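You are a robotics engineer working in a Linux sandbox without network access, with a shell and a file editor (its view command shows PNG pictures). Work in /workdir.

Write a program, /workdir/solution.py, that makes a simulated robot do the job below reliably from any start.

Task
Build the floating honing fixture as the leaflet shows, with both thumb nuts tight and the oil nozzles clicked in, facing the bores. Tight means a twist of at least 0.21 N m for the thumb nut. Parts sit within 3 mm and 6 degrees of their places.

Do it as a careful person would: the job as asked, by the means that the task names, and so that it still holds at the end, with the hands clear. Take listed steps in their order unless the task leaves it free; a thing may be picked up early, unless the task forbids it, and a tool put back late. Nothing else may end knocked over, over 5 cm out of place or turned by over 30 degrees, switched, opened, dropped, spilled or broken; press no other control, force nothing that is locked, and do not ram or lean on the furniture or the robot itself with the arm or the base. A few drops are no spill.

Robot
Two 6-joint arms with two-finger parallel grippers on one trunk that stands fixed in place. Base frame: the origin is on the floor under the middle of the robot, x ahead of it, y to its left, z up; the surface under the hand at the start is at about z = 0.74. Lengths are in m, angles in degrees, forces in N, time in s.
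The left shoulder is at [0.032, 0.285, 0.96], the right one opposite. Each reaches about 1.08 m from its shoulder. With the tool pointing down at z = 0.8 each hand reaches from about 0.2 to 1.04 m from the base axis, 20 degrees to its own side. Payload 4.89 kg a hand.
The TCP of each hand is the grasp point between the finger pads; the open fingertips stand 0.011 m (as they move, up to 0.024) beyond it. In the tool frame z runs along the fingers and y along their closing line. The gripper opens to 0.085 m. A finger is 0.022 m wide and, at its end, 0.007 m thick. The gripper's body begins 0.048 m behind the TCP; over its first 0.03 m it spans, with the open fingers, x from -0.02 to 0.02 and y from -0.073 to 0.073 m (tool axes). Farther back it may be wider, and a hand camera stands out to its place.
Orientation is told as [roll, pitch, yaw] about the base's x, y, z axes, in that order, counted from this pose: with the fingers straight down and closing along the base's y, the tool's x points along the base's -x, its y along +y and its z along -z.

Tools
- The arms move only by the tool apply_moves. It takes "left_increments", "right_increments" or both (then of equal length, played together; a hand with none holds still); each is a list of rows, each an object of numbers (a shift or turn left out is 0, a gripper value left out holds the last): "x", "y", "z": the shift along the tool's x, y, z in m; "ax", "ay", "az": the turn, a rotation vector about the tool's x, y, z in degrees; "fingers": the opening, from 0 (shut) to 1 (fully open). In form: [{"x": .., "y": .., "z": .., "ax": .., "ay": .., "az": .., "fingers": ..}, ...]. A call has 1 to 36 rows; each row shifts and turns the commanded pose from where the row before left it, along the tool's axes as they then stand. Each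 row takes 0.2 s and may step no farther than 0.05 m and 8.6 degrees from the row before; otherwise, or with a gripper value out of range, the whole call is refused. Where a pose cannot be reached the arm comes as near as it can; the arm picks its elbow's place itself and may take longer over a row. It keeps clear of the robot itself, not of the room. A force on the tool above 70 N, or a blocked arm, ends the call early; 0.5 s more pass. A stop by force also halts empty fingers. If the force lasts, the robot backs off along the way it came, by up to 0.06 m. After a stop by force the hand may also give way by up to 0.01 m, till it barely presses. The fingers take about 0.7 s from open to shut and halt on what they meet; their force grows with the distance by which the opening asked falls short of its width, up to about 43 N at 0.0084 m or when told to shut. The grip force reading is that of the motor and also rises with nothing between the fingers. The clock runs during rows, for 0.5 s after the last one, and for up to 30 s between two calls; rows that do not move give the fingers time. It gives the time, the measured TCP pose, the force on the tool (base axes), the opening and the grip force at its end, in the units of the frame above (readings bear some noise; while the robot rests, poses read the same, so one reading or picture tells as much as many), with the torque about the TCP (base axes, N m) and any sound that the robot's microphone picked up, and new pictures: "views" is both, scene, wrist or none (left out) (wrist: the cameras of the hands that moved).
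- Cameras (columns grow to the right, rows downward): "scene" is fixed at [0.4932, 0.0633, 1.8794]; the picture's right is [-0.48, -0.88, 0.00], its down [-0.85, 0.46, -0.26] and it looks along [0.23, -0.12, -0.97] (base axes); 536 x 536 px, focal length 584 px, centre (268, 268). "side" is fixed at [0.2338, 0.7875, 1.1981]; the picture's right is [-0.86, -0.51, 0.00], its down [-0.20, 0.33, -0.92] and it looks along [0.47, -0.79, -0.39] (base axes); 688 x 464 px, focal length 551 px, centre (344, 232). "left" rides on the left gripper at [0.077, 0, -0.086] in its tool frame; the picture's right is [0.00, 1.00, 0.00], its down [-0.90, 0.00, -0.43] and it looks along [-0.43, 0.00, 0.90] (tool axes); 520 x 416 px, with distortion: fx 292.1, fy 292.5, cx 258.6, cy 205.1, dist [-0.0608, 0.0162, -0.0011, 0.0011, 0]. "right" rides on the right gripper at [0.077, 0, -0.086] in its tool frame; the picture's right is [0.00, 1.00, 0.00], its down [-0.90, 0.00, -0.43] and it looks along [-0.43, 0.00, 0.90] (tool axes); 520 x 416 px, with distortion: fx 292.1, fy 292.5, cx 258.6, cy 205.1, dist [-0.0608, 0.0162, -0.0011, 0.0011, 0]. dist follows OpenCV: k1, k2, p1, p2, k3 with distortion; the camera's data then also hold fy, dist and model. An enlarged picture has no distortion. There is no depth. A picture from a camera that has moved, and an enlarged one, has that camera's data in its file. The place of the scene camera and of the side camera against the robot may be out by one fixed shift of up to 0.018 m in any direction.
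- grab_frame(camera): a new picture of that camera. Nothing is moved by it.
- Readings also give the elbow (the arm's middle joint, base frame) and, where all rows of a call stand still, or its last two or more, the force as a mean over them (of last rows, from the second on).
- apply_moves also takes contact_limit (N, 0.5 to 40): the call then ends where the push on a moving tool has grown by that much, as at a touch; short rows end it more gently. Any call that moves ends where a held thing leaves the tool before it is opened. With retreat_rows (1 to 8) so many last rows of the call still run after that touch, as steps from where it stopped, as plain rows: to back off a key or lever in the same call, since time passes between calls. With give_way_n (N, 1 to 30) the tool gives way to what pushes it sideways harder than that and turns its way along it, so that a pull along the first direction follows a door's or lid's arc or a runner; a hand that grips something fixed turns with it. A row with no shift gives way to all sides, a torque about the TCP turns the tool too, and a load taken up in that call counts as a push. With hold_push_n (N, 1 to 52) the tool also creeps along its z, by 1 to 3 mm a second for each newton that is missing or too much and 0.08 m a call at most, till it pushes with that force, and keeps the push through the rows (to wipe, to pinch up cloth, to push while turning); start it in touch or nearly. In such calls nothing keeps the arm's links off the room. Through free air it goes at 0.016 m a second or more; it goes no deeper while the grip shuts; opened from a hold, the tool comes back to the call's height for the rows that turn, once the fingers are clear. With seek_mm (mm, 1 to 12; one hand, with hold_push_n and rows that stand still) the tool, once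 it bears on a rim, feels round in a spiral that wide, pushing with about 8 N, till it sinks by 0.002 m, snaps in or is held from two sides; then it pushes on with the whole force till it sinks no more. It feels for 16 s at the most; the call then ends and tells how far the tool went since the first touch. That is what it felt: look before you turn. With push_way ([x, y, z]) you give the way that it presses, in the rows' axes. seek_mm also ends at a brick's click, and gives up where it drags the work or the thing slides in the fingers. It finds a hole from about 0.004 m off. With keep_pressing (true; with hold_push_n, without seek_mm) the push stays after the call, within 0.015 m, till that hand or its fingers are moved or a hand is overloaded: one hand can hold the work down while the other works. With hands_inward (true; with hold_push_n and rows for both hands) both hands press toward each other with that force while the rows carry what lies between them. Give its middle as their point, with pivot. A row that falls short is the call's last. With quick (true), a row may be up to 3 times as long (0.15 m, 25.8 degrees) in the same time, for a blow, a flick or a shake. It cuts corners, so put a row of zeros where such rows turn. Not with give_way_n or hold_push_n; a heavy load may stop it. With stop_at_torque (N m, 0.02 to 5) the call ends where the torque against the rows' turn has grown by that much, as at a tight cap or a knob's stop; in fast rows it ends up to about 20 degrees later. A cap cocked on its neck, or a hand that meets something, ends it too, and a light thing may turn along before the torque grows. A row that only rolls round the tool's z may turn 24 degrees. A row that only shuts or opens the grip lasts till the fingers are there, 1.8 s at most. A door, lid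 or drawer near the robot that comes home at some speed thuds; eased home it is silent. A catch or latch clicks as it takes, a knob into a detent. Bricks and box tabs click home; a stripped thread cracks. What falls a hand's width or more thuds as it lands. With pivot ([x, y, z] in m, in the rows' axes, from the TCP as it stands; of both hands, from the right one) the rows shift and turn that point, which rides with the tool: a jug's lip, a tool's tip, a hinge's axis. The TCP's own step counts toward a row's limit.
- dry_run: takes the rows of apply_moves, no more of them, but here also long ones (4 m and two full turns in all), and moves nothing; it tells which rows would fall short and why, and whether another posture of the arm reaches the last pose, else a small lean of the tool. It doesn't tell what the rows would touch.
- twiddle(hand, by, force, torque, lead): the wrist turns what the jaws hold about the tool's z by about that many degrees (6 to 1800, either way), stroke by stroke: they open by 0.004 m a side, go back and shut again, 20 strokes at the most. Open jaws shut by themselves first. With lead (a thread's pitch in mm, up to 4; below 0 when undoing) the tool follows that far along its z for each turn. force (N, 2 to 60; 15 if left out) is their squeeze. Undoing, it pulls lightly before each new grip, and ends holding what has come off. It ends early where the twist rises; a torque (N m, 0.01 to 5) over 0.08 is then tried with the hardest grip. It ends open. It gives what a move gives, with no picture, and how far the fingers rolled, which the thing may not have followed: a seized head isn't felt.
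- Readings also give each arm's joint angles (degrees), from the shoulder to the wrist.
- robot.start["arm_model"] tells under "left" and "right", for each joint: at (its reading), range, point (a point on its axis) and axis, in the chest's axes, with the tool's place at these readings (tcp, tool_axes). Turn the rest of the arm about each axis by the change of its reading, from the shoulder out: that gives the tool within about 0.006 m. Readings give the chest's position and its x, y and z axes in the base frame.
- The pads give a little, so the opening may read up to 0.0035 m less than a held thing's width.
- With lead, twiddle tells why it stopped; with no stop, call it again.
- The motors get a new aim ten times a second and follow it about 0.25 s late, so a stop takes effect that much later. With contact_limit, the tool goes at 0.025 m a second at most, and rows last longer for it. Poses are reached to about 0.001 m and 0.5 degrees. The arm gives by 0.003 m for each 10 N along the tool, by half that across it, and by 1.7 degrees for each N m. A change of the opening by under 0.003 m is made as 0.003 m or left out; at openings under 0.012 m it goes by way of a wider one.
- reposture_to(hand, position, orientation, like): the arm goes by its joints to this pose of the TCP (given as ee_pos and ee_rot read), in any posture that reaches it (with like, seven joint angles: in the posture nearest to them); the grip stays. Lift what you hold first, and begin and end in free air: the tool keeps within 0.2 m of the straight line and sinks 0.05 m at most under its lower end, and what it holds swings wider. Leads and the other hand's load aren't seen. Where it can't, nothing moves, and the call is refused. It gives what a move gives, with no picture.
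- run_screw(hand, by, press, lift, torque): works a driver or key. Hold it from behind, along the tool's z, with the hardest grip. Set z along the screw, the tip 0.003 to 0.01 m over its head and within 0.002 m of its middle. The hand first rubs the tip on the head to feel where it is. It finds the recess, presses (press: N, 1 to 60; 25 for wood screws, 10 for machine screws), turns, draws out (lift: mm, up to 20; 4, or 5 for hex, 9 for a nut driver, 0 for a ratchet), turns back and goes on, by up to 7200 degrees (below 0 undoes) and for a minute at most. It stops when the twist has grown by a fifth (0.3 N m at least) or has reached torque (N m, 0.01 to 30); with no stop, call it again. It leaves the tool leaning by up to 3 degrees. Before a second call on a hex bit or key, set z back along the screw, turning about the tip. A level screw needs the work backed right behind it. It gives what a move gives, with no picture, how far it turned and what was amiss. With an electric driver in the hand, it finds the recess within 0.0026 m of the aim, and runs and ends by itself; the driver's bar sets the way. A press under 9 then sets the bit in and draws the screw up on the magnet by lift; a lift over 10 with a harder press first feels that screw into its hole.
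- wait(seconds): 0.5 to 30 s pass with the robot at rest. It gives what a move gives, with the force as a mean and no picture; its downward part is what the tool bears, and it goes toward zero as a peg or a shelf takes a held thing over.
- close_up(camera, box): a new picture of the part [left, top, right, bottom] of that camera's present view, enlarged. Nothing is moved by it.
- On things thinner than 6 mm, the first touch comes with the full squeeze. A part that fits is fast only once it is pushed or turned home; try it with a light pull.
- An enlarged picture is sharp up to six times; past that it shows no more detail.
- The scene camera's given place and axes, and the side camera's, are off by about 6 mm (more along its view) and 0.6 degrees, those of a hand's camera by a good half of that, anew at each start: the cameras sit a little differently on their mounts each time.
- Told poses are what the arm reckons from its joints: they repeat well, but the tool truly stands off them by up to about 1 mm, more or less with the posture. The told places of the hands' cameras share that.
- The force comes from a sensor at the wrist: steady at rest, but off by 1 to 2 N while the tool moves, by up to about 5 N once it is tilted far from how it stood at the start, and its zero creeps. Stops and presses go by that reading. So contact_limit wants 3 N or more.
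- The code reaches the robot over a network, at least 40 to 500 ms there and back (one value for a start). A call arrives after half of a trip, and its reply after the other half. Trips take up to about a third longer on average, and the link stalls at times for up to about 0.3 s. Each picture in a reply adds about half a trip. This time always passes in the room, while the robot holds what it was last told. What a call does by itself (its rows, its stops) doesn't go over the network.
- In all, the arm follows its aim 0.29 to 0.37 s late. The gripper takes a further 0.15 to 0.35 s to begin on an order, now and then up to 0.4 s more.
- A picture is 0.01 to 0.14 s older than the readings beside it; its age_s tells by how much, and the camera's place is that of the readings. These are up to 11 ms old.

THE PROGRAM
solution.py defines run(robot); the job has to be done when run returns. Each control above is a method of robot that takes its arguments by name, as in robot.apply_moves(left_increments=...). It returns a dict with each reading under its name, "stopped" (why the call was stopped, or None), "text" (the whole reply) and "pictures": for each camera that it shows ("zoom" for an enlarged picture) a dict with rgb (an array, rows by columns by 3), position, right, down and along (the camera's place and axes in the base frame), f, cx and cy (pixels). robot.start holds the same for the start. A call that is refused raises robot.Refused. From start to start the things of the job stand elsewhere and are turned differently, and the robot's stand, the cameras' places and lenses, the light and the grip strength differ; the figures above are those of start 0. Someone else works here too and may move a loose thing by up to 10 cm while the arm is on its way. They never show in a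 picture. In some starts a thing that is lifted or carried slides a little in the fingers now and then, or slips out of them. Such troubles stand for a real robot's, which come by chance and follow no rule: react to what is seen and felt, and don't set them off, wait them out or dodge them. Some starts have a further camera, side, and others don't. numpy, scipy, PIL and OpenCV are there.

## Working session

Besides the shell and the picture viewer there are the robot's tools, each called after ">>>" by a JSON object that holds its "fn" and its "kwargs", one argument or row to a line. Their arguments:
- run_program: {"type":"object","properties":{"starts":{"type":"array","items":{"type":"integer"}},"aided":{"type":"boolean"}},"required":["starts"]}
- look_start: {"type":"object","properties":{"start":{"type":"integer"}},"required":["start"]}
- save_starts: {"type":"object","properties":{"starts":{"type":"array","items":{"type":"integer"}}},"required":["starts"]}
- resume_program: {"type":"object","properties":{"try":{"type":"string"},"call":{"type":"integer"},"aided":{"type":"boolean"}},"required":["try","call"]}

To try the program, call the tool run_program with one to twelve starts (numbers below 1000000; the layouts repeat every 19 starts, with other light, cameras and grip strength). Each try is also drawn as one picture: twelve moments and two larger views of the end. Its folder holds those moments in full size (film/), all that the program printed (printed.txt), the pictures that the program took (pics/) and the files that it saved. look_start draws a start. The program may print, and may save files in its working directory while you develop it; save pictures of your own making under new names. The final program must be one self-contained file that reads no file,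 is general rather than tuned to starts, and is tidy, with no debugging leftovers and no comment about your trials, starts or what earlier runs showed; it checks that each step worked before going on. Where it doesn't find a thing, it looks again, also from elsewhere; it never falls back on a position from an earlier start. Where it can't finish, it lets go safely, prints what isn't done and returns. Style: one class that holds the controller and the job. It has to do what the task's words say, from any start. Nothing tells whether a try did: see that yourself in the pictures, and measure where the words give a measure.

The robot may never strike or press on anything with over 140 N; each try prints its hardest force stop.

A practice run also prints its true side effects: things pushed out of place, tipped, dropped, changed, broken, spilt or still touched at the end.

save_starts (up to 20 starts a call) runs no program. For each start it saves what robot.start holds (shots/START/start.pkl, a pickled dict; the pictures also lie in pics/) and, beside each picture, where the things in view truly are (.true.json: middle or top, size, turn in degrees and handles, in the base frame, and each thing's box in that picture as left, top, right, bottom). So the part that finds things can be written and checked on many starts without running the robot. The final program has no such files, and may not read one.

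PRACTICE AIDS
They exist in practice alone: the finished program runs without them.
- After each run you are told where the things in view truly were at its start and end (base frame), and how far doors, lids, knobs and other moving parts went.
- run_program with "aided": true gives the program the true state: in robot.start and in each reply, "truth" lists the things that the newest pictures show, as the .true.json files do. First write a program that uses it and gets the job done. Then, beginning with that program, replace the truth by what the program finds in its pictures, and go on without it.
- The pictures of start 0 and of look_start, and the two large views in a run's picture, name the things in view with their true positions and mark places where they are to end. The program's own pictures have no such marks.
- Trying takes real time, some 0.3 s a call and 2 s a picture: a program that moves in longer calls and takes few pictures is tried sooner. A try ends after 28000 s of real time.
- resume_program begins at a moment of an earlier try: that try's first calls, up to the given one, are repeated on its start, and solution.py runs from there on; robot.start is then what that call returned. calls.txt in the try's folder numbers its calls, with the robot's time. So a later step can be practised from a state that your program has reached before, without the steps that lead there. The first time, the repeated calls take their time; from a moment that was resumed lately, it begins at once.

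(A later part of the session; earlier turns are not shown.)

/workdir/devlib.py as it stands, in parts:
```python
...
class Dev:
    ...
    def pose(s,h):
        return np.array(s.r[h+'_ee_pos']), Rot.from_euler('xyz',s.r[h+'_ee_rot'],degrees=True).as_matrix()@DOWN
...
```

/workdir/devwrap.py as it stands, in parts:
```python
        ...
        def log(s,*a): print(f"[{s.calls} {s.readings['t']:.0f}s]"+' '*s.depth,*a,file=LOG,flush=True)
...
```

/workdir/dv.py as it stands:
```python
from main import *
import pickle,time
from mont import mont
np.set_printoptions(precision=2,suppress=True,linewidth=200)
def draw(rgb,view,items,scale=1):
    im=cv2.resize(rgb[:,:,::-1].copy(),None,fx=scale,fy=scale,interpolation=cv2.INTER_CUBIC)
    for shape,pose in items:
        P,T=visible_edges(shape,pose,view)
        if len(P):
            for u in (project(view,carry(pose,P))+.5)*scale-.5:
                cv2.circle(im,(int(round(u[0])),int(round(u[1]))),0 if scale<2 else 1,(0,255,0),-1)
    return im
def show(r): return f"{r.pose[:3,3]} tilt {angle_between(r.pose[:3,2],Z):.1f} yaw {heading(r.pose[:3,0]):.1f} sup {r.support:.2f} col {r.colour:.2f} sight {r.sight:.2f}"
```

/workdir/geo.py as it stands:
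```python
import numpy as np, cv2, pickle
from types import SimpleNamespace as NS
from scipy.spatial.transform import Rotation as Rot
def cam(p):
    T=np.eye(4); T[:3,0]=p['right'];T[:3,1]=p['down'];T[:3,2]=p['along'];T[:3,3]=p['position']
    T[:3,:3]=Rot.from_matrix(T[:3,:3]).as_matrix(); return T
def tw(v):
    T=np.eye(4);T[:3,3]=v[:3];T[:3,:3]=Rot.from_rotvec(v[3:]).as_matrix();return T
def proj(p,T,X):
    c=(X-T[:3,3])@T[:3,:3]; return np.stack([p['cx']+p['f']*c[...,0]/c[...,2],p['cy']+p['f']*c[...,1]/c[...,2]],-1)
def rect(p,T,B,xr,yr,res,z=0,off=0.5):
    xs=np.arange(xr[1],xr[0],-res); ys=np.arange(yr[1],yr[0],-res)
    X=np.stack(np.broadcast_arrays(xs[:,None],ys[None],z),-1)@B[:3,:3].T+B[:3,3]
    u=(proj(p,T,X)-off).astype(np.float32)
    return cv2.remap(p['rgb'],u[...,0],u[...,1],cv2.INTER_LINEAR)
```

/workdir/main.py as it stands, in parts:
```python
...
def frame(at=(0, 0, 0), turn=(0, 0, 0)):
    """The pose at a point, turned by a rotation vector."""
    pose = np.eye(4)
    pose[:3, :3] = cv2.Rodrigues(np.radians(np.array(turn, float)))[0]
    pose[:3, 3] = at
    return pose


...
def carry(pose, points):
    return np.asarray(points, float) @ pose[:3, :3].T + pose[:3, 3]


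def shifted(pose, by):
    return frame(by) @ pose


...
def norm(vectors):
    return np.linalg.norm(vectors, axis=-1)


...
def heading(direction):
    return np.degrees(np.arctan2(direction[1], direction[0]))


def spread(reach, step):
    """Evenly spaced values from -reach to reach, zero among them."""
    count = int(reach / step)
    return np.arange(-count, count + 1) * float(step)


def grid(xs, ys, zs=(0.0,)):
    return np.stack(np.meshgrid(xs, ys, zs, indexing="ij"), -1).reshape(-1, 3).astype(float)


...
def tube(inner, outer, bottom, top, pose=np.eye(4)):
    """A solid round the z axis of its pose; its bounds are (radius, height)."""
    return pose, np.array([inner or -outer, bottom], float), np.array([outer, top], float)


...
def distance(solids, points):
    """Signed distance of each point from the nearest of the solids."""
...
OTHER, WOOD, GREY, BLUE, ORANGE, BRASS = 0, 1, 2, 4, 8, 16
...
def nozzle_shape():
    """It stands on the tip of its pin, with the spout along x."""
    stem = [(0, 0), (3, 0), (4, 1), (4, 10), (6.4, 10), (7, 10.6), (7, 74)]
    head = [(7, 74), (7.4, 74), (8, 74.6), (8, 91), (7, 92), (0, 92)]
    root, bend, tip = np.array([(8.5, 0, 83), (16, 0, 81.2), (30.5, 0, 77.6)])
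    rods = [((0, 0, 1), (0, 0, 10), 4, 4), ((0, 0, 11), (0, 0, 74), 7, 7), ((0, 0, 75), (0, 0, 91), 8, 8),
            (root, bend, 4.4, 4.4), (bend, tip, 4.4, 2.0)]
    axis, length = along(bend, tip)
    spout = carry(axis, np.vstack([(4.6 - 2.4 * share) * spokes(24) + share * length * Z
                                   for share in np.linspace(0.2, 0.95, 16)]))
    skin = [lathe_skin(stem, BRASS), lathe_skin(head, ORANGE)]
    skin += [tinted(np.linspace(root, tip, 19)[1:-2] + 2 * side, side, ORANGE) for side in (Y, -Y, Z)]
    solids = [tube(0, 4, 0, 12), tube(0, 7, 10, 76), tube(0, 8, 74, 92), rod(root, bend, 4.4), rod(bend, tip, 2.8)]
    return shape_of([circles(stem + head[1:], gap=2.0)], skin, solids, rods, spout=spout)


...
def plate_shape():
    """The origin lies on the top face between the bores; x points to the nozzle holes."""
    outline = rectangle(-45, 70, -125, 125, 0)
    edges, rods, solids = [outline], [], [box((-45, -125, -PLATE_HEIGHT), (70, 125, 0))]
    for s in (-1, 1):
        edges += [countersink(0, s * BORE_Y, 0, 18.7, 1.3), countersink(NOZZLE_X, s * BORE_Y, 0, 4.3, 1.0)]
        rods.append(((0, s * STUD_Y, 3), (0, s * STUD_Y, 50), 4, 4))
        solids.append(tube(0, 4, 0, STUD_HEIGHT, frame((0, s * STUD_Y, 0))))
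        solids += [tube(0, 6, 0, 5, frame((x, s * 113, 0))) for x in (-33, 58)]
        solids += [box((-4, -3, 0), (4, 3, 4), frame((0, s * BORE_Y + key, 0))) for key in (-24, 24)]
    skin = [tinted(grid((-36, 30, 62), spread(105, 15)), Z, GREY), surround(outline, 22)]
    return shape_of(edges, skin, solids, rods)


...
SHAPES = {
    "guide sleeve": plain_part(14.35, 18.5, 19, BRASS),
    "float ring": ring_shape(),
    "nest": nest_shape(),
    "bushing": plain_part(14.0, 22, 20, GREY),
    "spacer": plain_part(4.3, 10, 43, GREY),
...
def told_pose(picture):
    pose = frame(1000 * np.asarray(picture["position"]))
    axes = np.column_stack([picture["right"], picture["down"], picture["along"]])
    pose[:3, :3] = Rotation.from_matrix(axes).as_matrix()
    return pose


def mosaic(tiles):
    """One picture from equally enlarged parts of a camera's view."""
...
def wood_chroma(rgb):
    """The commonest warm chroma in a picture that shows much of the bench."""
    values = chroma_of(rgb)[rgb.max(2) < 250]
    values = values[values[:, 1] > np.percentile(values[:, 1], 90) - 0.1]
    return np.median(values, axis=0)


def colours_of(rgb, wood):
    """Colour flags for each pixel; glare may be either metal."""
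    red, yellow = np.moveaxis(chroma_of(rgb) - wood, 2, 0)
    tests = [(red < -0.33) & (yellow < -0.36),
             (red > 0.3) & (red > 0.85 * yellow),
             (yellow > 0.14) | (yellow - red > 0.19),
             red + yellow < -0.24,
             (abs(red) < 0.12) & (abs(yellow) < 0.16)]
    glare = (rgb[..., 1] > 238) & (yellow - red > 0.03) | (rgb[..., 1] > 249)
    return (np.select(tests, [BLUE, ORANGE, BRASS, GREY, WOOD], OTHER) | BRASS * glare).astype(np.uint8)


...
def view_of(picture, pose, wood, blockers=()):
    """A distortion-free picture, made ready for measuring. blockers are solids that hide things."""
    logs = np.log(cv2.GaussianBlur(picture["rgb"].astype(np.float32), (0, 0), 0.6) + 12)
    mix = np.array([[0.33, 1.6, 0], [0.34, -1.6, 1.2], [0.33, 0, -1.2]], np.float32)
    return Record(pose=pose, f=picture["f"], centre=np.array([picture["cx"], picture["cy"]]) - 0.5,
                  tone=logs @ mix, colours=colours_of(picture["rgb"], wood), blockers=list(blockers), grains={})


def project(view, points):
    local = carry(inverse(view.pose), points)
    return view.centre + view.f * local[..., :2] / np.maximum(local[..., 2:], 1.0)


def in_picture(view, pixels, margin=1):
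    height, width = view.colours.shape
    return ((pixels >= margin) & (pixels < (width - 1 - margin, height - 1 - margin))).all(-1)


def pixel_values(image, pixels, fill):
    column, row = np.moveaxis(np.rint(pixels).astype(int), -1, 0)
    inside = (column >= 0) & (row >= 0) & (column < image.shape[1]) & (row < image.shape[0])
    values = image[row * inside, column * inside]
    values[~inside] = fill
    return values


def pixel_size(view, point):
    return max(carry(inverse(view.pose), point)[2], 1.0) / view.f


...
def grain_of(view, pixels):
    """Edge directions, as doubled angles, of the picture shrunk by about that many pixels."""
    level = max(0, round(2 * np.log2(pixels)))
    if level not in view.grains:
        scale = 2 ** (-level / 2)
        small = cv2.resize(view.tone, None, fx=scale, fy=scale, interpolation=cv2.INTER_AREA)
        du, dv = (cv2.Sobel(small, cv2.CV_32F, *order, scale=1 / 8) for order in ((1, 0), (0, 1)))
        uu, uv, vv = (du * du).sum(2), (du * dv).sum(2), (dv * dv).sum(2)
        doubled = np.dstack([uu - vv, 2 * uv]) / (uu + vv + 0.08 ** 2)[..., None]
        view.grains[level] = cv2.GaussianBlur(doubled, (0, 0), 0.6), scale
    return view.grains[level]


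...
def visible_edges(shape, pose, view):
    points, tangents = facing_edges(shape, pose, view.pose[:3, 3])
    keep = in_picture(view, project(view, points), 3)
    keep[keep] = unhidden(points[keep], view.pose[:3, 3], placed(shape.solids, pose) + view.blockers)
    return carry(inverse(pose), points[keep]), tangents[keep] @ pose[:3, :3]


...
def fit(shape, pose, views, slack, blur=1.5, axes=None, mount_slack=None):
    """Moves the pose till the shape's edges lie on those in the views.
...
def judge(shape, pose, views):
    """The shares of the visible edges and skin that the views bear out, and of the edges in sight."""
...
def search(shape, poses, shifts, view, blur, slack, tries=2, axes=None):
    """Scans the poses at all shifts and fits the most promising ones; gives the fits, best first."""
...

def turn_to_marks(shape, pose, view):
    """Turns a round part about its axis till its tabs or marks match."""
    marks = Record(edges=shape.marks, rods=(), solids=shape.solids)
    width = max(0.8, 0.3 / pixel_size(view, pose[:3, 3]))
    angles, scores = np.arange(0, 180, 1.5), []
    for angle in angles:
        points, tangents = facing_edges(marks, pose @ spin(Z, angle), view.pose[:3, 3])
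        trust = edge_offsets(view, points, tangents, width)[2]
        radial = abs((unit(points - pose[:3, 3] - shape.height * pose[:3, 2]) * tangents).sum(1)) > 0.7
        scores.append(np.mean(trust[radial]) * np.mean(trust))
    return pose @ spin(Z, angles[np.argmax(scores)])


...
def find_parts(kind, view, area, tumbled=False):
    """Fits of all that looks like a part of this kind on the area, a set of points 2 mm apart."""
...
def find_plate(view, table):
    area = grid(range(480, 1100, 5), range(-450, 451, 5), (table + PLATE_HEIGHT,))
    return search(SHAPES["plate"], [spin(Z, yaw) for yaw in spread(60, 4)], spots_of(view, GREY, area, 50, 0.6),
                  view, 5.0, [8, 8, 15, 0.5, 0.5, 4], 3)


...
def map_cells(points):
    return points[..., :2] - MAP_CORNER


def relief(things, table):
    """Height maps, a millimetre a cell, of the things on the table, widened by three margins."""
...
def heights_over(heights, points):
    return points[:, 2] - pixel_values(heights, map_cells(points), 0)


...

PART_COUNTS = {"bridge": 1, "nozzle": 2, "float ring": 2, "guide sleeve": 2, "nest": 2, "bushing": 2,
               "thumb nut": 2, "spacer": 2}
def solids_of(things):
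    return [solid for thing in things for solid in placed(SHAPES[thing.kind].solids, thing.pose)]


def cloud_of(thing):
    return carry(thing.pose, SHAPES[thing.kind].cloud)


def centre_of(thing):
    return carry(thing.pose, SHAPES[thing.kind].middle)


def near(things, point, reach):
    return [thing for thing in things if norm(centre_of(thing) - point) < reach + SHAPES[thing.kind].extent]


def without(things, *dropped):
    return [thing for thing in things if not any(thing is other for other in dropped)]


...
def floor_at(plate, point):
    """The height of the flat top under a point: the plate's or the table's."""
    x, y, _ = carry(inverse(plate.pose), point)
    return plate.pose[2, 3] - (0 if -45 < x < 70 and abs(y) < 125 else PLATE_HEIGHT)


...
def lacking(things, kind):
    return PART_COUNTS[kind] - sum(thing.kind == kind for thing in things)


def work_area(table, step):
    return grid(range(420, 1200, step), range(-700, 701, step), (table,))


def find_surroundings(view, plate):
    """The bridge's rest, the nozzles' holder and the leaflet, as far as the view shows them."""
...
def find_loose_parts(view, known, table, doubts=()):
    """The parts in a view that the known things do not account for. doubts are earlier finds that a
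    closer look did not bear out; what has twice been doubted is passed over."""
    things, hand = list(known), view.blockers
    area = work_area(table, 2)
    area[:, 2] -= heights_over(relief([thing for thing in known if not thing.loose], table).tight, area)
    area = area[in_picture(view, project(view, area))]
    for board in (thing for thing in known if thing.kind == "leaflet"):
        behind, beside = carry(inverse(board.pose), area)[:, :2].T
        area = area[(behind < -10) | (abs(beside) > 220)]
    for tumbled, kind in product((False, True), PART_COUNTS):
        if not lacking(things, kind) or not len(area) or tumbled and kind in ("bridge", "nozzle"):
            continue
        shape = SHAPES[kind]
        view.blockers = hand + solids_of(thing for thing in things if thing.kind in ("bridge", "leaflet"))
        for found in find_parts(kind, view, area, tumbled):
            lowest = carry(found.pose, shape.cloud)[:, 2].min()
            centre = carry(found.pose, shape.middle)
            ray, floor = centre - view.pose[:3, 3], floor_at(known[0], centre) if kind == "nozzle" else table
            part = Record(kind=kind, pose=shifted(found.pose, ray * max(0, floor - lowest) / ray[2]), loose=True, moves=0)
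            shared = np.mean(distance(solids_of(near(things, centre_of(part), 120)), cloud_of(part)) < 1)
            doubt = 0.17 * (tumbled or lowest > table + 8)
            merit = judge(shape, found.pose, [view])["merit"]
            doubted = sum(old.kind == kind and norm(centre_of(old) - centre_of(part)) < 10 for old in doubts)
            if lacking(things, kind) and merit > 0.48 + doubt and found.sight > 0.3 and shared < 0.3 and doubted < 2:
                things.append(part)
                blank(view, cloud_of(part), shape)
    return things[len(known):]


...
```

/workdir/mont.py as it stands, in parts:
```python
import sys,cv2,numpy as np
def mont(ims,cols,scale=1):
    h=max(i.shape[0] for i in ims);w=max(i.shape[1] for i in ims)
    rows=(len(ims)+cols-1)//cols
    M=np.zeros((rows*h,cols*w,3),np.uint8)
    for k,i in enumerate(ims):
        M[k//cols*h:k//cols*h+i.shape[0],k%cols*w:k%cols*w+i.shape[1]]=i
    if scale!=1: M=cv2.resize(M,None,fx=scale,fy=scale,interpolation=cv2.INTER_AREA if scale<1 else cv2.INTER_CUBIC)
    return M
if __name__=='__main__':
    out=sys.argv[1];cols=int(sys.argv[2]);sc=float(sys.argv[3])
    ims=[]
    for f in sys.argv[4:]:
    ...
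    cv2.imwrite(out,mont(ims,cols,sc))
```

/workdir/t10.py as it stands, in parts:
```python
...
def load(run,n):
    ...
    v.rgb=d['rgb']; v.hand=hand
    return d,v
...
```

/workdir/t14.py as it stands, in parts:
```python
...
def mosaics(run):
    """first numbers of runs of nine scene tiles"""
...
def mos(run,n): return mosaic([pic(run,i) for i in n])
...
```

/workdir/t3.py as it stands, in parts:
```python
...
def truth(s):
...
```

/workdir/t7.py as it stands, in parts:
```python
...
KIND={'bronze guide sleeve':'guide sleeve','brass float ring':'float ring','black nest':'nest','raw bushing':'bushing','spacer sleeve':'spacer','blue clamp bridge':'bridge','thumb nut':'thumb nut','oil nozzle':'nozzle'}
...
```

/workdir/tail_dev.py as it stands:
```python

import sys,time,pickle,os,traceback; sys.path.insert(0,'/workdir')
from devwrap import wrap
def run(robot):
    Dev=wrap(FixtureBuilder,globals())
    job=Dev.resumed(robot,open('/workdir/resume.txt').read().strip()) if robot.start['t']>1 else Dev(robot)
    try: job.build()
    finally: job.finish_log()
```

View /workdir/v/mos_010_start42.png

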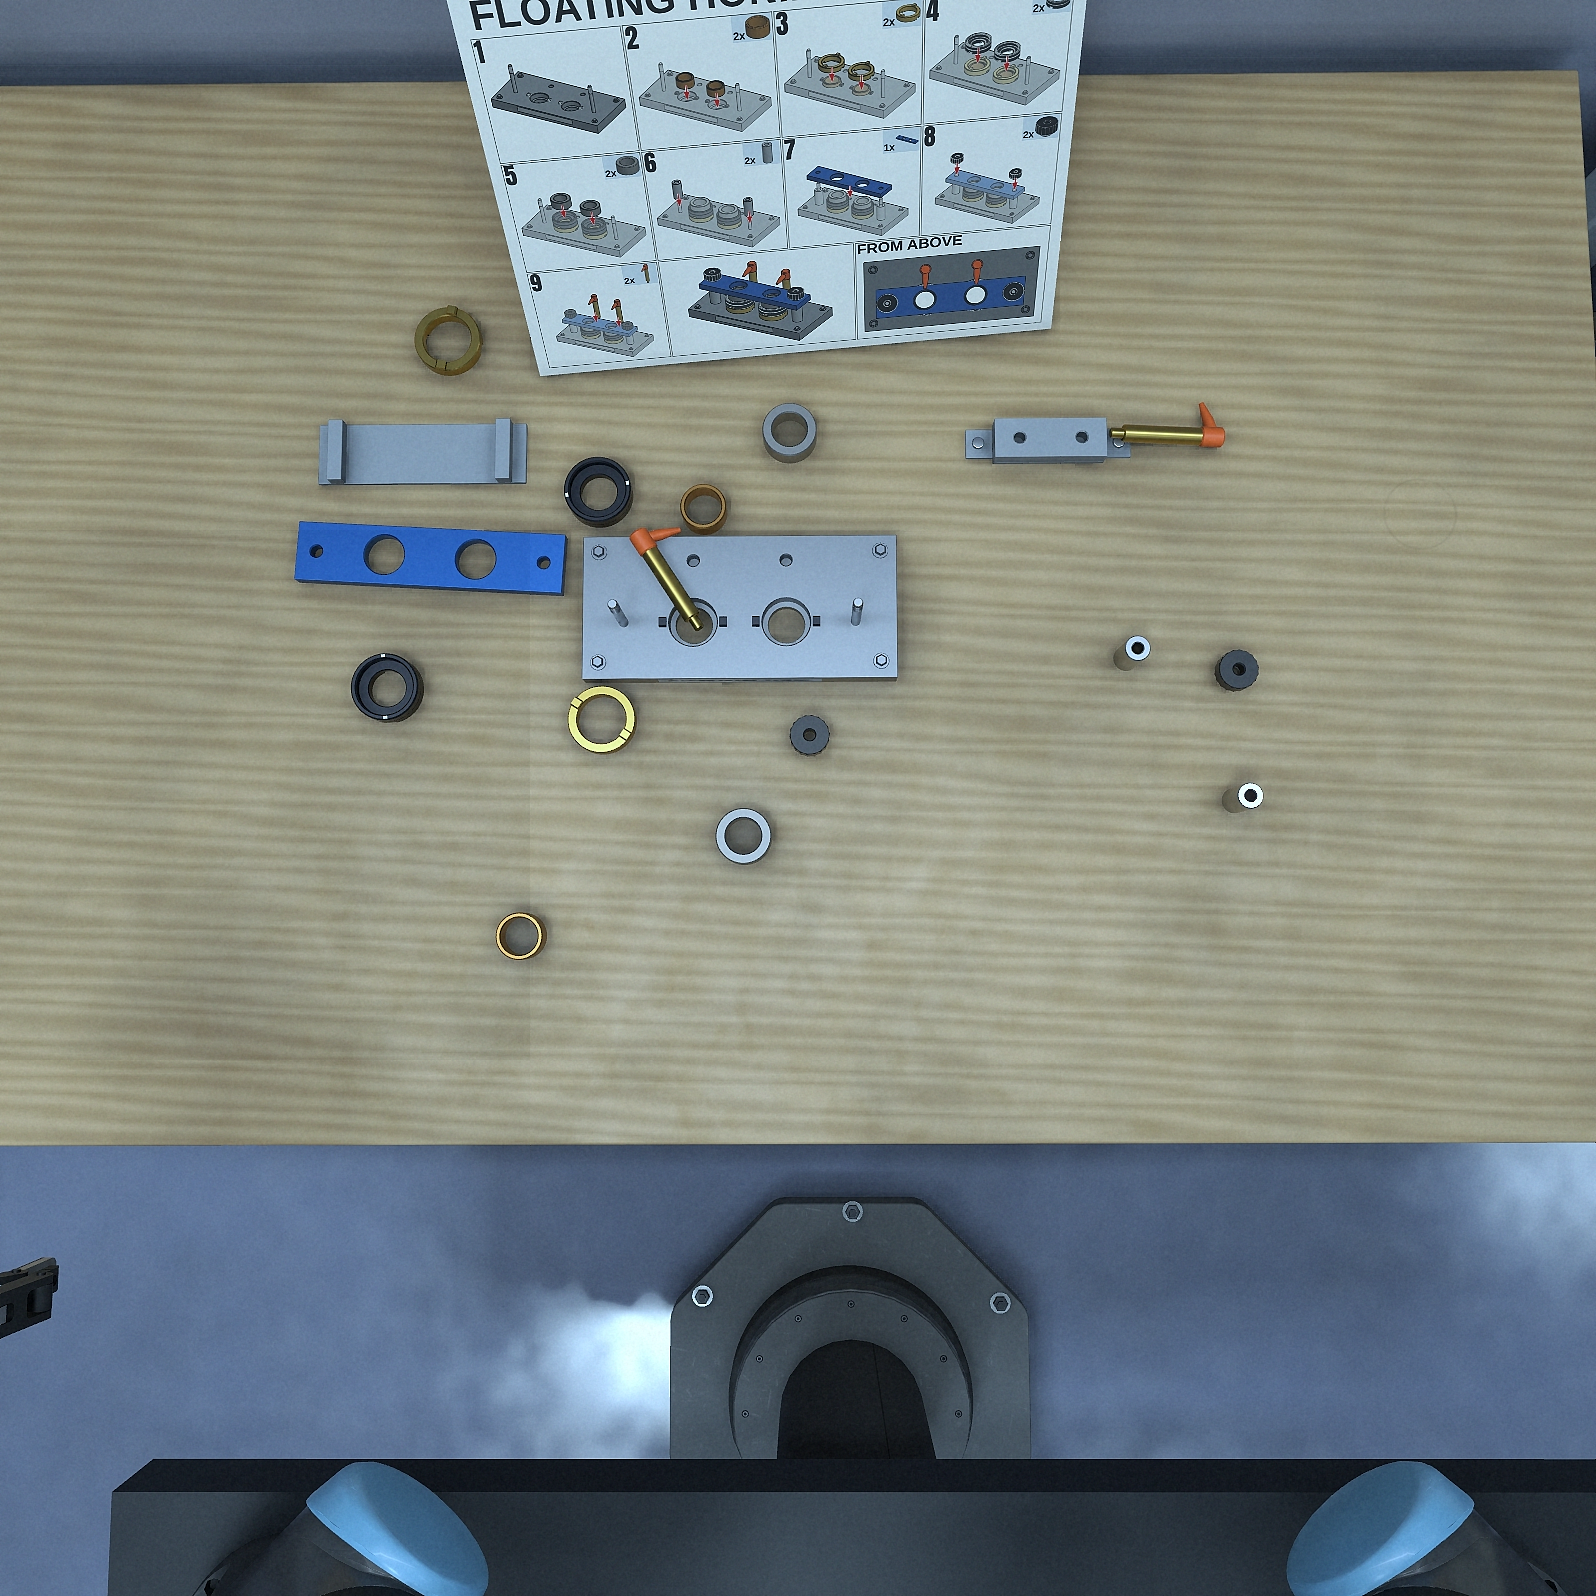

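View /workdir/v/mos_010_start55.png

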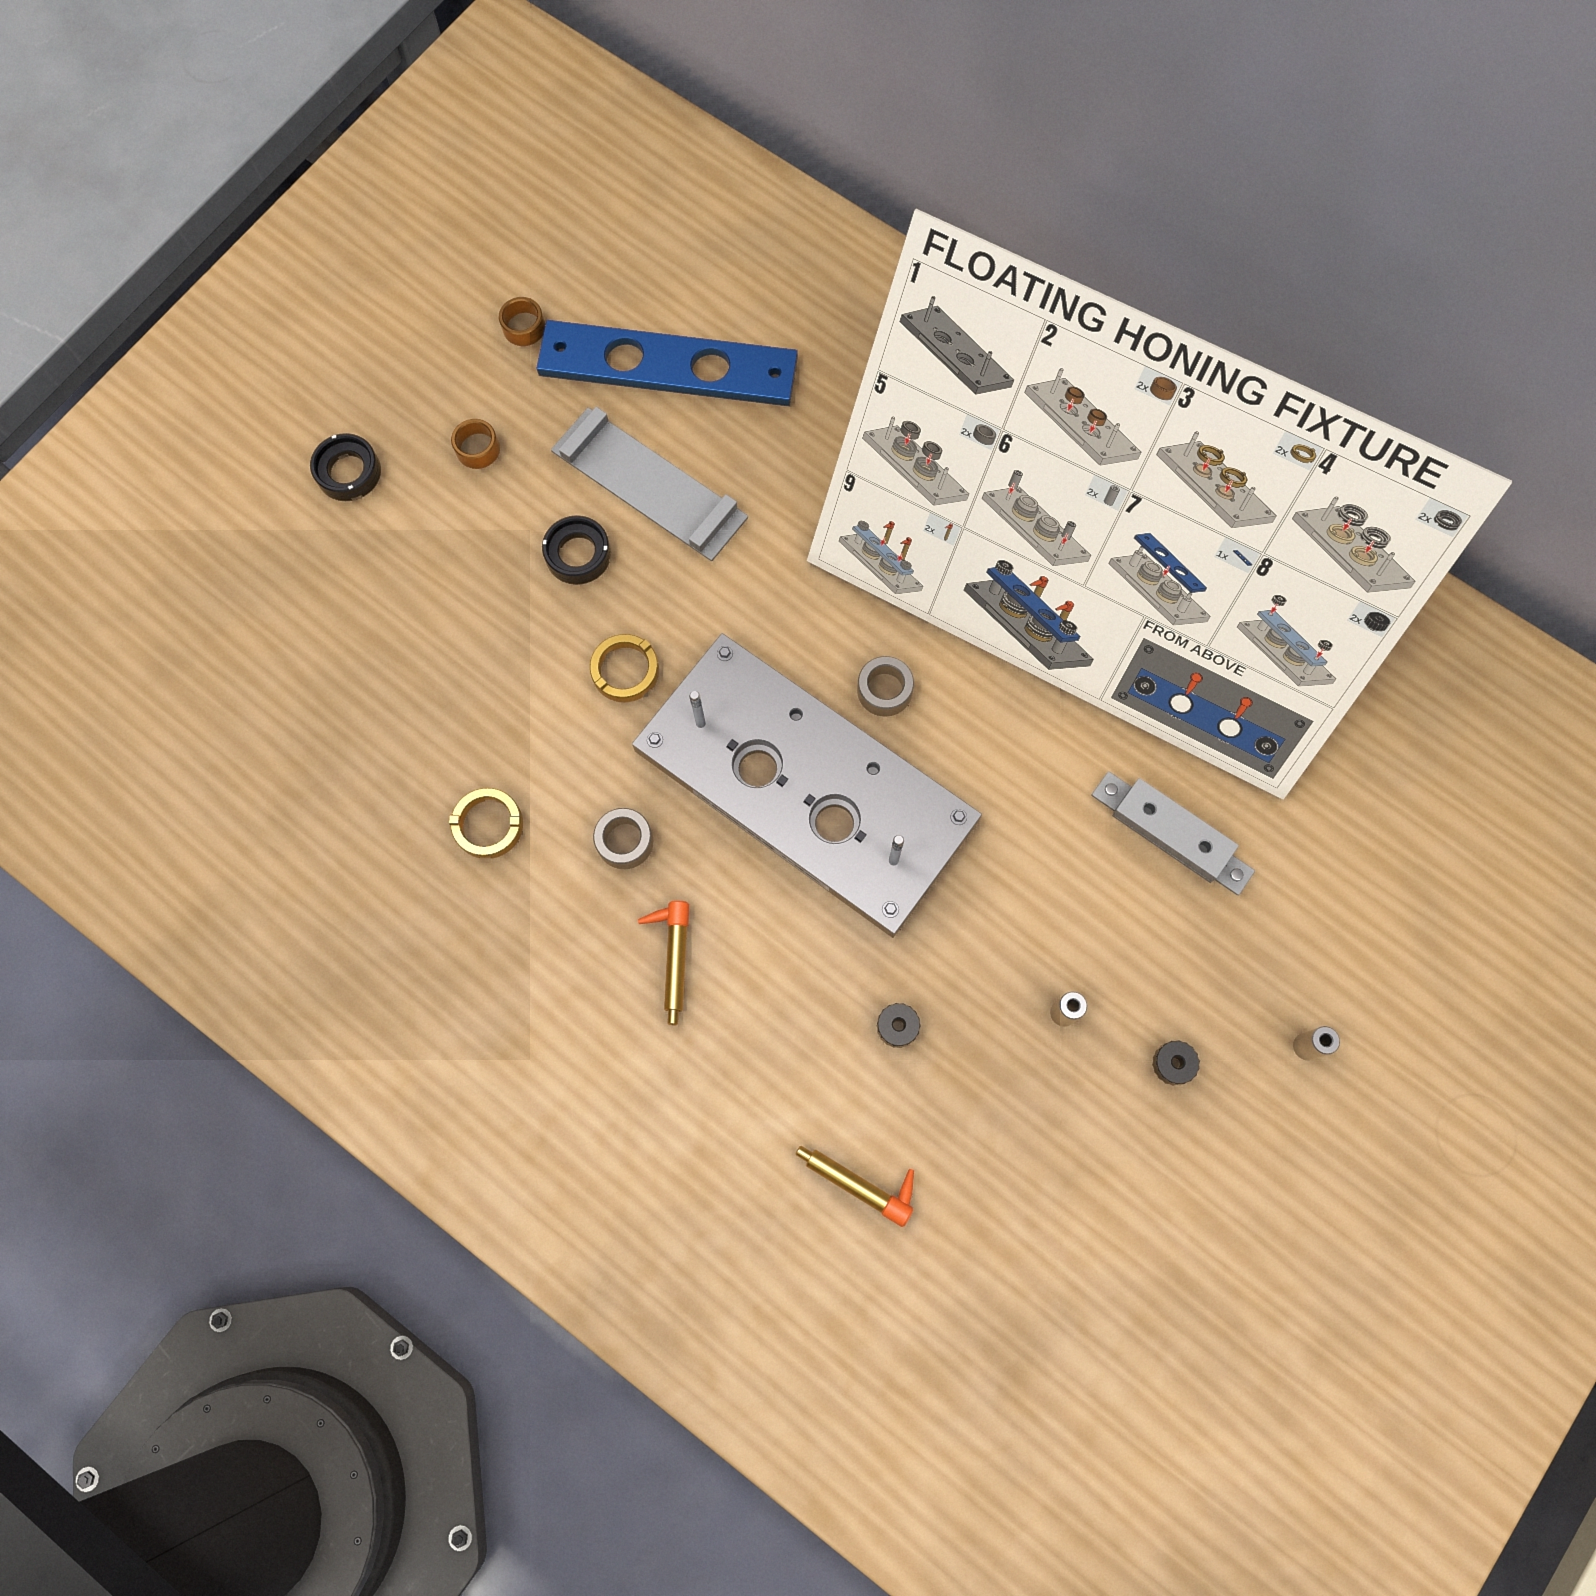

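```bash
cd /workdir && cat > t15.py <<'EOF'
from t14 import *
from t3 import truth
def world(m):
    w=wood_chroma(m['rgb']); v=view_of(m,told_pose(m),w)
    P=find_plate(v,740)[0].pose
    P=frame((*P[:2,3],760),Z*heading(P[:3,0]))
    fit(SHAPES['plate'],P,[v],[.01]*6,4,mount_slack=[15,15,15,.6,.6,.6])
    plate=Record(kind='plate',pose=P,loose=False)
    return v,[plate]+find_surroundings(v,plate)
if __name__=='__main__':
  for run,s in (('010_start42',42),('010_start55',55)):
    m=mos(run,mosaics(run)[0]); v,T=world(m)
    for t in truth(s):
        if t['name']=='spacer sleeve':
            c=np.array(t['centre'])*1000; c[2]=740
            A=grid(spread(14,2),spread(14,2))+c
            r=search(SHAPES['spacer'],[np.eye(4)],A,v,2.0,[3,3,2,4,4,4],1)[0]
            size=1+2*int(10/pixel_size(v,c)); sh=cv2.blur((v.colours&GREY>0).astype(np.float32),(size,size))
            print(s,c,show(r),'merit %.2f'%r.merit,[float(pixel_values(sh,project(v,r.pose[None,:3,3]+h*Z),0)[0].round(2)) for h in (21,43)])
EOF
python3 t15.py
```

```text
42 [ 782. -209.  740.] [ 791.31 -221.69  739.5 ] tilt 0.3 yaw -0.3 sup 0.84 col 0.96 sight 0.94 merit 0.81 [0.47999998927116394, 0.75]
42 [ 668. -292.  740.] [ 676.22 -305.46  739.89] tilt 0.1 yaw -0.1 sup 0.89 col 0.08 sight 0.94 merit 0.32 [0.20999999344348907, 0.25]
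55 [ 845. -360.  740.] [ 848.74 -373.14  739.21] tilt 1.0 yaw 6.7 sup 0.58 col 0.96 sight 0.95 merit 0.56 [0.5099999904632568, 0.6899999976158142]
55 [ 931. -518.  740.] [ 935.93 -532.34  739.09] tilt 0.5 yaw -0.3 sup 0.73 col 0.96 sight 0.94 merit 0.71 [0.4000000059604645, 0.7200000286102295]
```

```bash
cd /workdir && python3 - <<'EOF'
import cv2,numpy as np
I=[cv2.imread(f'runs/010_start43/{n}') for n in ('d0488_seat_nozzle.jpg','d0525_seat_nozzle.jpg')]
cv2.imwrite('v/m1.png',np.hstack(I))
EOF
```

```text
(no output)
```

View /workdir/v/m1.png

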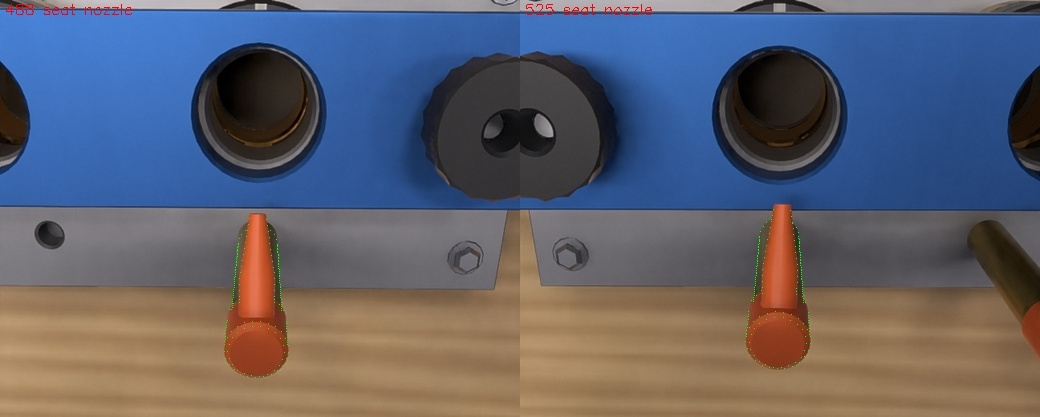

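```bash
cd /workdir && cat > t16.py <<'EOF'
from t15 import *
import main
for run,s in (('010_start42',42),('010_start55',55)):
    m=mos(run,mosaics(run)[0]); v,T=world(m)
    old=main.find_parts
    def spy(kind,*a):
        F=old(kind,*a)
        if kind=='spacer':
            for f in F: print(s,kind,a[-1],show(f),'%.2f'%f.merit)
        return F
    main.find_parts=spy
    find_loose_parts(v,T,740); main.find_parts=old
    if s==42:
        u=project(v,np.array([[676.2,-305.5-7,783]]))[0].round().astype(int); print(m['rgb'][u[1]-1:u[1]+2,u[0]],wood_chroma(m['rgb']))
EOF
python3 t16.py
```

```text
42 spacer False [ 791.34 -221.73  739.38] tilt 0.2 yaw -0.4 sup 0.83 col 0.96 sight 0.94 0.81
42 spacer False [777.75 -25.79 764.62] tilt 2.6 yaw 5.2 sup 0.59 col 0.96 sight 0.96 0.57
42 spacer False [864.63 -25.82 759.94] tilt 3.2 yaw 3.9 sup 0.57 col 0.96 sight 0.94 0.56
42 spacer False [820.73 141.13 760.25] tilt 2.2 yaw 0.9 sup 0.56 col 0.72 sight 0.95 0.45
42 spacer False [809.74  25.1  760.  ] tilt 3.6 yaw 0.0 sup 0.44 col 0.96 sight 0.97 0.43
42 spacer False [869.59 137.69 760.49] tilt 4.3 yaw -0.0 sup 0.48 col 0.64 sight 0.94 0.36
42 spacer True [930.31 414.86 766.7 ] tilt 89.4 yaw 90.5 sup 0.69 col 0.98 sight 0.88 0.68
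42 spacer True [ 971.83 -114.52  764.74] tilt 89.0 yaw -0.1 sup 0.66 col 0.98 sight 0.87 0.65
42 spacer True [ 960.79 -114.23  764.47] tilt 89.9 yaw 0.1 sup 0.63 col 0.98 sight 0.87 0.62
42 spacer True [872.37 211.51 771.54] tilt 93.1 yaw 3.2 sup 0.54 col 0.90 sight 0.81 0.51
42 spacer True [816.87 183.98 771.8 ] tilt 92.5 yaw 37.1 sup 0.46 col 0.98 sight 0.84 0.46
42 spacer True [781.86   7.41 769.73] tilt 91.0 yaw -5.8 sup 0.43 col 0.98 sight 0.81 0.42
[[231 254 254]
 [238 255 255]
 [236 255 255]] [0.   0.15]
55 spacer False [ 935.89 -532.31  739.22] tilt 0.5 yaw -0.3 sup 0.73 col 0.96 sight 0.94 0.71
55 spacer False [ 999.51 -419.57  740.29] tilt 4.9 yaw 0.2 sup 0.64 col 0.96 sight 0.94 0.62
55 spacer False [ 848.87 -372.99  739.38] tilt 1.4 yaw 8.2 sup 0.57 col 0.96 sight 0.95 0.55
55 spacer False [ 910.09 -228.18  759.79] tilt 3.8 yaw 0.1 sup 0.50 col 0.96 sight 0.94 0.49
55 spacer False [ 825.59 -229.28  765.12] tilt 5.2 yaw -2.6 sup 0.45 col 0.96 sight 0.94 0.44
```

```bash
cd /workdir && cp -r src src_v1 && python3 - <<'EOF'
def sub(path,a,b,n=1):
    s=open(path).read(); assert s.count(a)>=1,(path,a); assert n==0 or s.count(a)==n,(path,a,s.count(a)); open(path,'w').write(s.replace(a,b))
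V='src/3_vision.py'; P='src/4_planning.py'; S='src/2_shapes.py'
sub(V,'''    glare = (rgb[..., 1] > 238) & (yellow - red > 0.03) | (rgb[..., 1] > 249)
    return (np.select(tests, [BLUE, ORANGE, BRASS, GREY, WOOD], OTHER) | BRASS * glare).astype(np.uint8)''',
'''    glare = BRASS * ((rgb[..., 1] > 238) & (yellow - red > 0.03) | (rgb[..., 1] > 249)) | GREY * (rgb[..., 2] > 235)
    return (np.select(tests, [BLUE, ORANGE, BRASS, GREY, WOOD], OTHER) | glare).astype(np.uint8)''')
sub(V,'''                  tone=logs @ mix, colours=colours_of(picture["rgb"], wood), blockers=list(blockers), grains={})''',
'''                  tone=logs @ mix, colours=colours_of(picture["rgb"], wood), blockers=list(blockers),
                  claimed=np.zeros(logs.shape[:2], np.uint8), grains={})''')
sub(V,'''        doubled = np.dstack([uu - vv, 2 * uv]) / (uu + vv + 0.08 ** 2)[..., None]
''','''        fresh = 1 - cv2.resize(view.claimed.astype(np.float32), small.shape[1::-1], interpolation=cv2.INTER_AREA)
        doubled = np.dstack([uu - vv, 2 * uv]) * (fresh / (uu + vv + 0.08 ** 2))[..., None]
''')
sub(V,'''    keep = in_picture(view, project(view, points), 3)
    keep[keep]''','''    pixels = project(view, points)
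    keep = in_picture(view, pixels, 3) & (pixel_values(view.claimed, pixels, 0) == 0)
    keep[keep]''')
sub(V,'''def turn_to_marks(''','''def claim(view, shapes_and_poses, margin):
    """Marks the edges of known things in the view, so that they bear out nothing else."""
    claimed = view.claimed.copy()
    for shape, pose in shapes_and_poses:
        points, tangents = visible_edges(shape, pose, view)
        ends = [project(view, carry(pose, points + side * 2 * tangents)) for side in (-1, 1)]
        thickness = int(np.clip(2 * margin / pixel_size(view, pose[:3, 3]), 2, 60))
        cv2.polylines(claimed, list(np.rint(np.stack(ends, 1)).astype(np.int32)), False, 1, thickness)
    view.claimed, view.grains = claimed, {}


def turn_to_marks(''')
sub(S,'''        solids += [tube(0, 6, 0, 5, frame((x, s * 113, 0))) for x in (-33, 58)]
''','''        solids += [tube(0, 6, 0, 5, frame((x, s * 113, 0))) for x in (-33, 58)]
''')
sub(P,'''    things, hand = list(known), view.blockers
    area = work_area(table, 2)
    area[:, 2] -= heights_over(relief([thing for thing in known if not thing.loose], table).tight, area)
''','''    things, hand = list(known), view.blockers
    fixed = [thing for thing in known if not thing.loose]
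    area, heights = work_area(table, 2), relief(fixed, table).tight
    area[:, 2] -= heights_over(cv2.morphologyEx(heights, cv2.MORPH_OPEN, np.ones((17, 17))), area)
    view.blockers = hand + solids_of(fixed)
    claim(view, [(SHAPES[thing.kind], thing.pose) for thing in fixed], 1.5)
''')
sub(P,'''        for found in find_parts(kind, view, area, tumbled):
            lowest = carry(found.pose, shape.cloud)[:, 2].min()
            centre = carry(found.pose, shape.middle)
            ray, floor = centre - view.pose[:3, 3], floor_at(known[0], centre) if kind == "nozzle" else table
            part = Record(kind=kind, pose=shifted(found.pose, ray * max(0, floor - lowest) / ray[2]), loose=True, moves=0)
            shared = np.mean(distance(solids_of(near(things, centre_of(part), 120)), cloud_of(part)) < 1)
            doubt = 0.17 * (tumbled or lowest > table + 8)
            merit = judge(shape, found.pose, [view])["merit"]
            doubted = sum(old.kind == kind and norm(centre_of(old) - centre_of(part)) < 10 for old in doubts)
            if lacking(things, kind) and merit > 0.48 + doubt and found.sight > 0.3 and shared < 0.3 and doubted < 2:
''','''        fits = find_parts(kind, view, area, tumbled)
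        for found in fits:
            cloud = carry(found.pose, shape.cloud)
            aloft = np.mean(pixel_values(heights, map_cells(cloud), 0) > table + 1) > 0.25 or cloud[:, 2].min() > table + 8
            doubted = sum(old.kind == kind and norm(centre_of(old) - cloud.mean(0)) < 12 for old in doubts)
            found.doubt = 0.12 * (aloft and shape.colour == GREY) + 0.05 * tumbled + 0.12 * doubted
        for found in sorted(fits, key=lambda each: each.doubt - each.merit):
            lowest = carry(found.pose, shape.cloud)[:, 2].min()
            centre = carry(found.pose, shape.middle)
            ray, floor = centre - view.pose[:3, 3], floor_at(known[0], centre) if kind == "nozzle" else table
            part = Record(kind=kind, pose=shifted(found.pose, ray * max(0, floor - lowest) / ray[2]), loose=True, moves=0)
            shared = np.mean(distance(solids_of(near(things, centre_of(part), 120)), cloud_of(part)) < 1)
            merit = part.merit = judge(shape, found.pose, [view])["merit"] - found.doubt
            if lacking(things, kind) and merit > LEAST and found.sight > 0.3 and shared < 0.3:
''')
sub(P,'PART_COUNTS = {','LEAST = 0.45\nPART_COUNTS = {')
sub(S,'skin, solids, rods, spout=spout)','skin, solids, rods, colour=ORANGE, spout=spout)')
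EOF
./build.sh tail_dev.py
cat > t17.py <<'EOF'
# survey regression over all stored first mosaics; also the best phantoms
from t15 import *
from t7 import KIND
import main,os
def firsts():
    for s in range(19,38): yield s,lambda s=s: mosaic(pickle.load(open(glob.glob(f'runs/00[67]_start{s}/log.pkl')[0],'rb')))
    for r in sorted(glob.glob('runs/0[1-9]*_start*'))+['runs/009_start14']:
        r=r[5:]
        if os.path.exists(f'runs/{r}/ck'+'') or True:
            M=mosaics(r)
            if M and len(M[0])==9: yield int(r.split('start')[1]),lambda r=r,M=M: mos(r,M[0])
def one(s,get):
    t=time.time(); m=get(); v,T=world(m); G=truth(s)
    keep=dict(main.PART_COUNTS); least=main.LEAST
    if PH:
        for k in keep: main.PART_COUNTS[k]+=1
        main.LEAST=.25
    L=find_loose_parts(v,T,740); main.PART_COUNTS.update(keep); main.LEAST=least
    E=[]
    for p in L:
        C=np.array([x['centre'] for x in G if KIND[x['name']]==p.kind]+[(0,0,0)])*1000
        c=centre_of(p); E.append((p,(C-c)[np.argmin(norm(C-c))]))
    med=np.median([e for k,e in E],0)
    real=[p for p,e in E if norm(e-med)<(18 if p.kind=='nozzle' else 8)]; ph=without(L,*real)
    print(s,'%.0fs'%(time.time()-t),len(T),'lack',{k:lacking(real,k) for k in PART_COUNTS if lacking(real,k)},'low',[(p.kind,round(float(p.merit),2)) for p in real if p.merit<.6],'PH',[(p.kind,round(float(p.merit),2),*centre_of(p).round().astype(int).tolist(),round(float(p.pose[2,2]))) for p in ph if p.merit>.35],flush=True)
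if __name__=='__main__':
    PH='-p' in sys.argv; part=int(sys.argv[1]); only=[int(a) for a in sys.argv[2:] if a.isdigit()]
    for i,(s,get) in enumerate(firsts()):
        if (s in only) if only else i%2==part: one(s,get)
EOF
(OMP_NUM_THREADS=1 python3 t17.py 0 -p > s1.out 2>&1 &  OMP_NUM_THREADS=1 python3 t17.py 1 -p > s2.out 2>&1; wait); cat s1.out s2.out
```

```text
19 18s 4 lack {'bushing': 1} low [] PH [('nest', 0.4, 689, -107, 752, 1)]
21 23s 4 lack {'float ring': 1, 'bushing': 1} low [('guide sleeve', 0.42)] PH [('spacer', 0.38, 775, 371, 763, 1)]
23 29s 4 lack {'bushing': 1} low [] PH [('nest', 0.4, 635, 93, 752, 1), ('bushing', 0.36, 850, 139, 783, 0)]
25 35s 4 lack {'bridge': 1, 'float ring': 1, 'guide sleeve': 2, 'bushing': 1} low [] PH [('bridge', 0.95, 782, 216, 771, 1), ('guide sleeve', 0.56, 829, 264, 751, 1), ('nest', 0.39, 755, -261, 752, 1), ('spacer', 0.37, 447, 15, 762, 1), ('bushing', 0.5, 446, 249, 763, 0), ('bushing', 0.49, 446, 190, 763, 0), ('thumb nut', 0.48, 445, 336, 757, 0)]
27 24s 4 lack {'bridge': 1, 'bushing': 1} low [] PH [('bridge', 0.86, 767, 282, 757, 1), ('spacer', 0.53, 484, -695, 751, 0)]
29 20s 4 lack {'float ring': 1, 'bushing': 1} low [('guide sleeve', 0.45)] PH [('nest', 0.35, 741, -239, 752, 1)]
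31 17s 4 lack {'bushing': 1} low [] PH [('nest', 0.41, 627, -49, 751, 1)]
33 21s 4 lack {'bushing': 1} low [] PH [('nest', 0.38, 715, 17, 753, 1), ('spacer', 0.56, 475, -697, 751, 0)]
35 24s 4 lack {'bridge': 1, 'nozzle': -1, 'bushing': 1} low [('nozzle', 0.26)] PH [('bridge', 0.93, 903, 202, 754, 1), ('nest', 0.35, 764, -185, 752, 1), ('spacer', 0.41, 775, 111, 770, 0)]
37 13s 4 lack {'bridge': 1, 'float ring': 1, 'bushing': 1, 'spacer': 1} low [('guide sleeve', 0.27)] PH [('bridge', 0.86, 911, 140, 776, 1)]
43 18s 4 lack {'bridge': 1, 'bushing': 1} low [('guide sleeve', 0.54)] PH [('bridge', 0.85, 939, 408, 767, 1), ('nest', 0.38, 720, 183, 752, 1)]
14 17s 4 lack {'bushing': 1} low [] PH [('nest', 0.44, 711, 2, 752, 1), ('thumb nut', 0.47, 604, 701, 757, 0)]
20 21s 4 lack {'bushing': 1} low [] PH [('nest', 0.36, 793, -199, 750, 1), ('spacer', 0.43, 1103, 679, 751, 0)]
22 20s 4 lack {'bushing': 1} low [] PH []
24 29s 4 lack {'bridge': 1, 'bushing': 1} low [] PH [('bridge', 0.86, 936, 380, 770, 1), ('nest', 0.36, 724, 154, 751, 1)]
26 19s 4 lack {'bridge': 1, 'bushing': 1} low [] PH [('bridge', 0.91, 917, 403, 772, 1), ('nest', 0.4, 718, 33, 752, 1)]
28 21s 4 lack {'bushing': 1} low [] PH [('nest', 0.42, 670, 17, 753, 1)]
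30 20s 4 lack {'bushing': 1} low [] PH [('nest', 0.38, 693, -46, 750, 1)]
32 10s 4 lack {'bushing': 1} low [] PH [('spacer', 0.38, 967, 88, 762, 1)]
34 15s 4 lack {'bridge': 1, 'bushing': 1} low [] PH [('bridge', 0.89, 770, 396, 768, 1)]
36 23s 4 lack {'bushing': 1, 'spacer': 1} low [] PH [('nest', 0.35, 990, -106, 750, 1), ('spacer', 0.8, 949, -521, 762, 1), ('spacer', 0.41, 457, -678, 762, 1), ('bushing', 0.44, 445, 272, 762, 0), ('bushing', 0.4, 455, -620, 762, 0), ('thumb nut', 0.39, 456, -520, 756, 0)]
42 19s 4 lack {'bushing': 1} low [] PH [('nest', 0.45, 647, 86, 752, 1), ('bushing', 0.37, 859, 132, 782, 0)]
55 38s 4 lack {'bushing': 1} low [('spacer', 0.55)] PH [('bushing', 0.37, 443, 236, 763, 0)]
```

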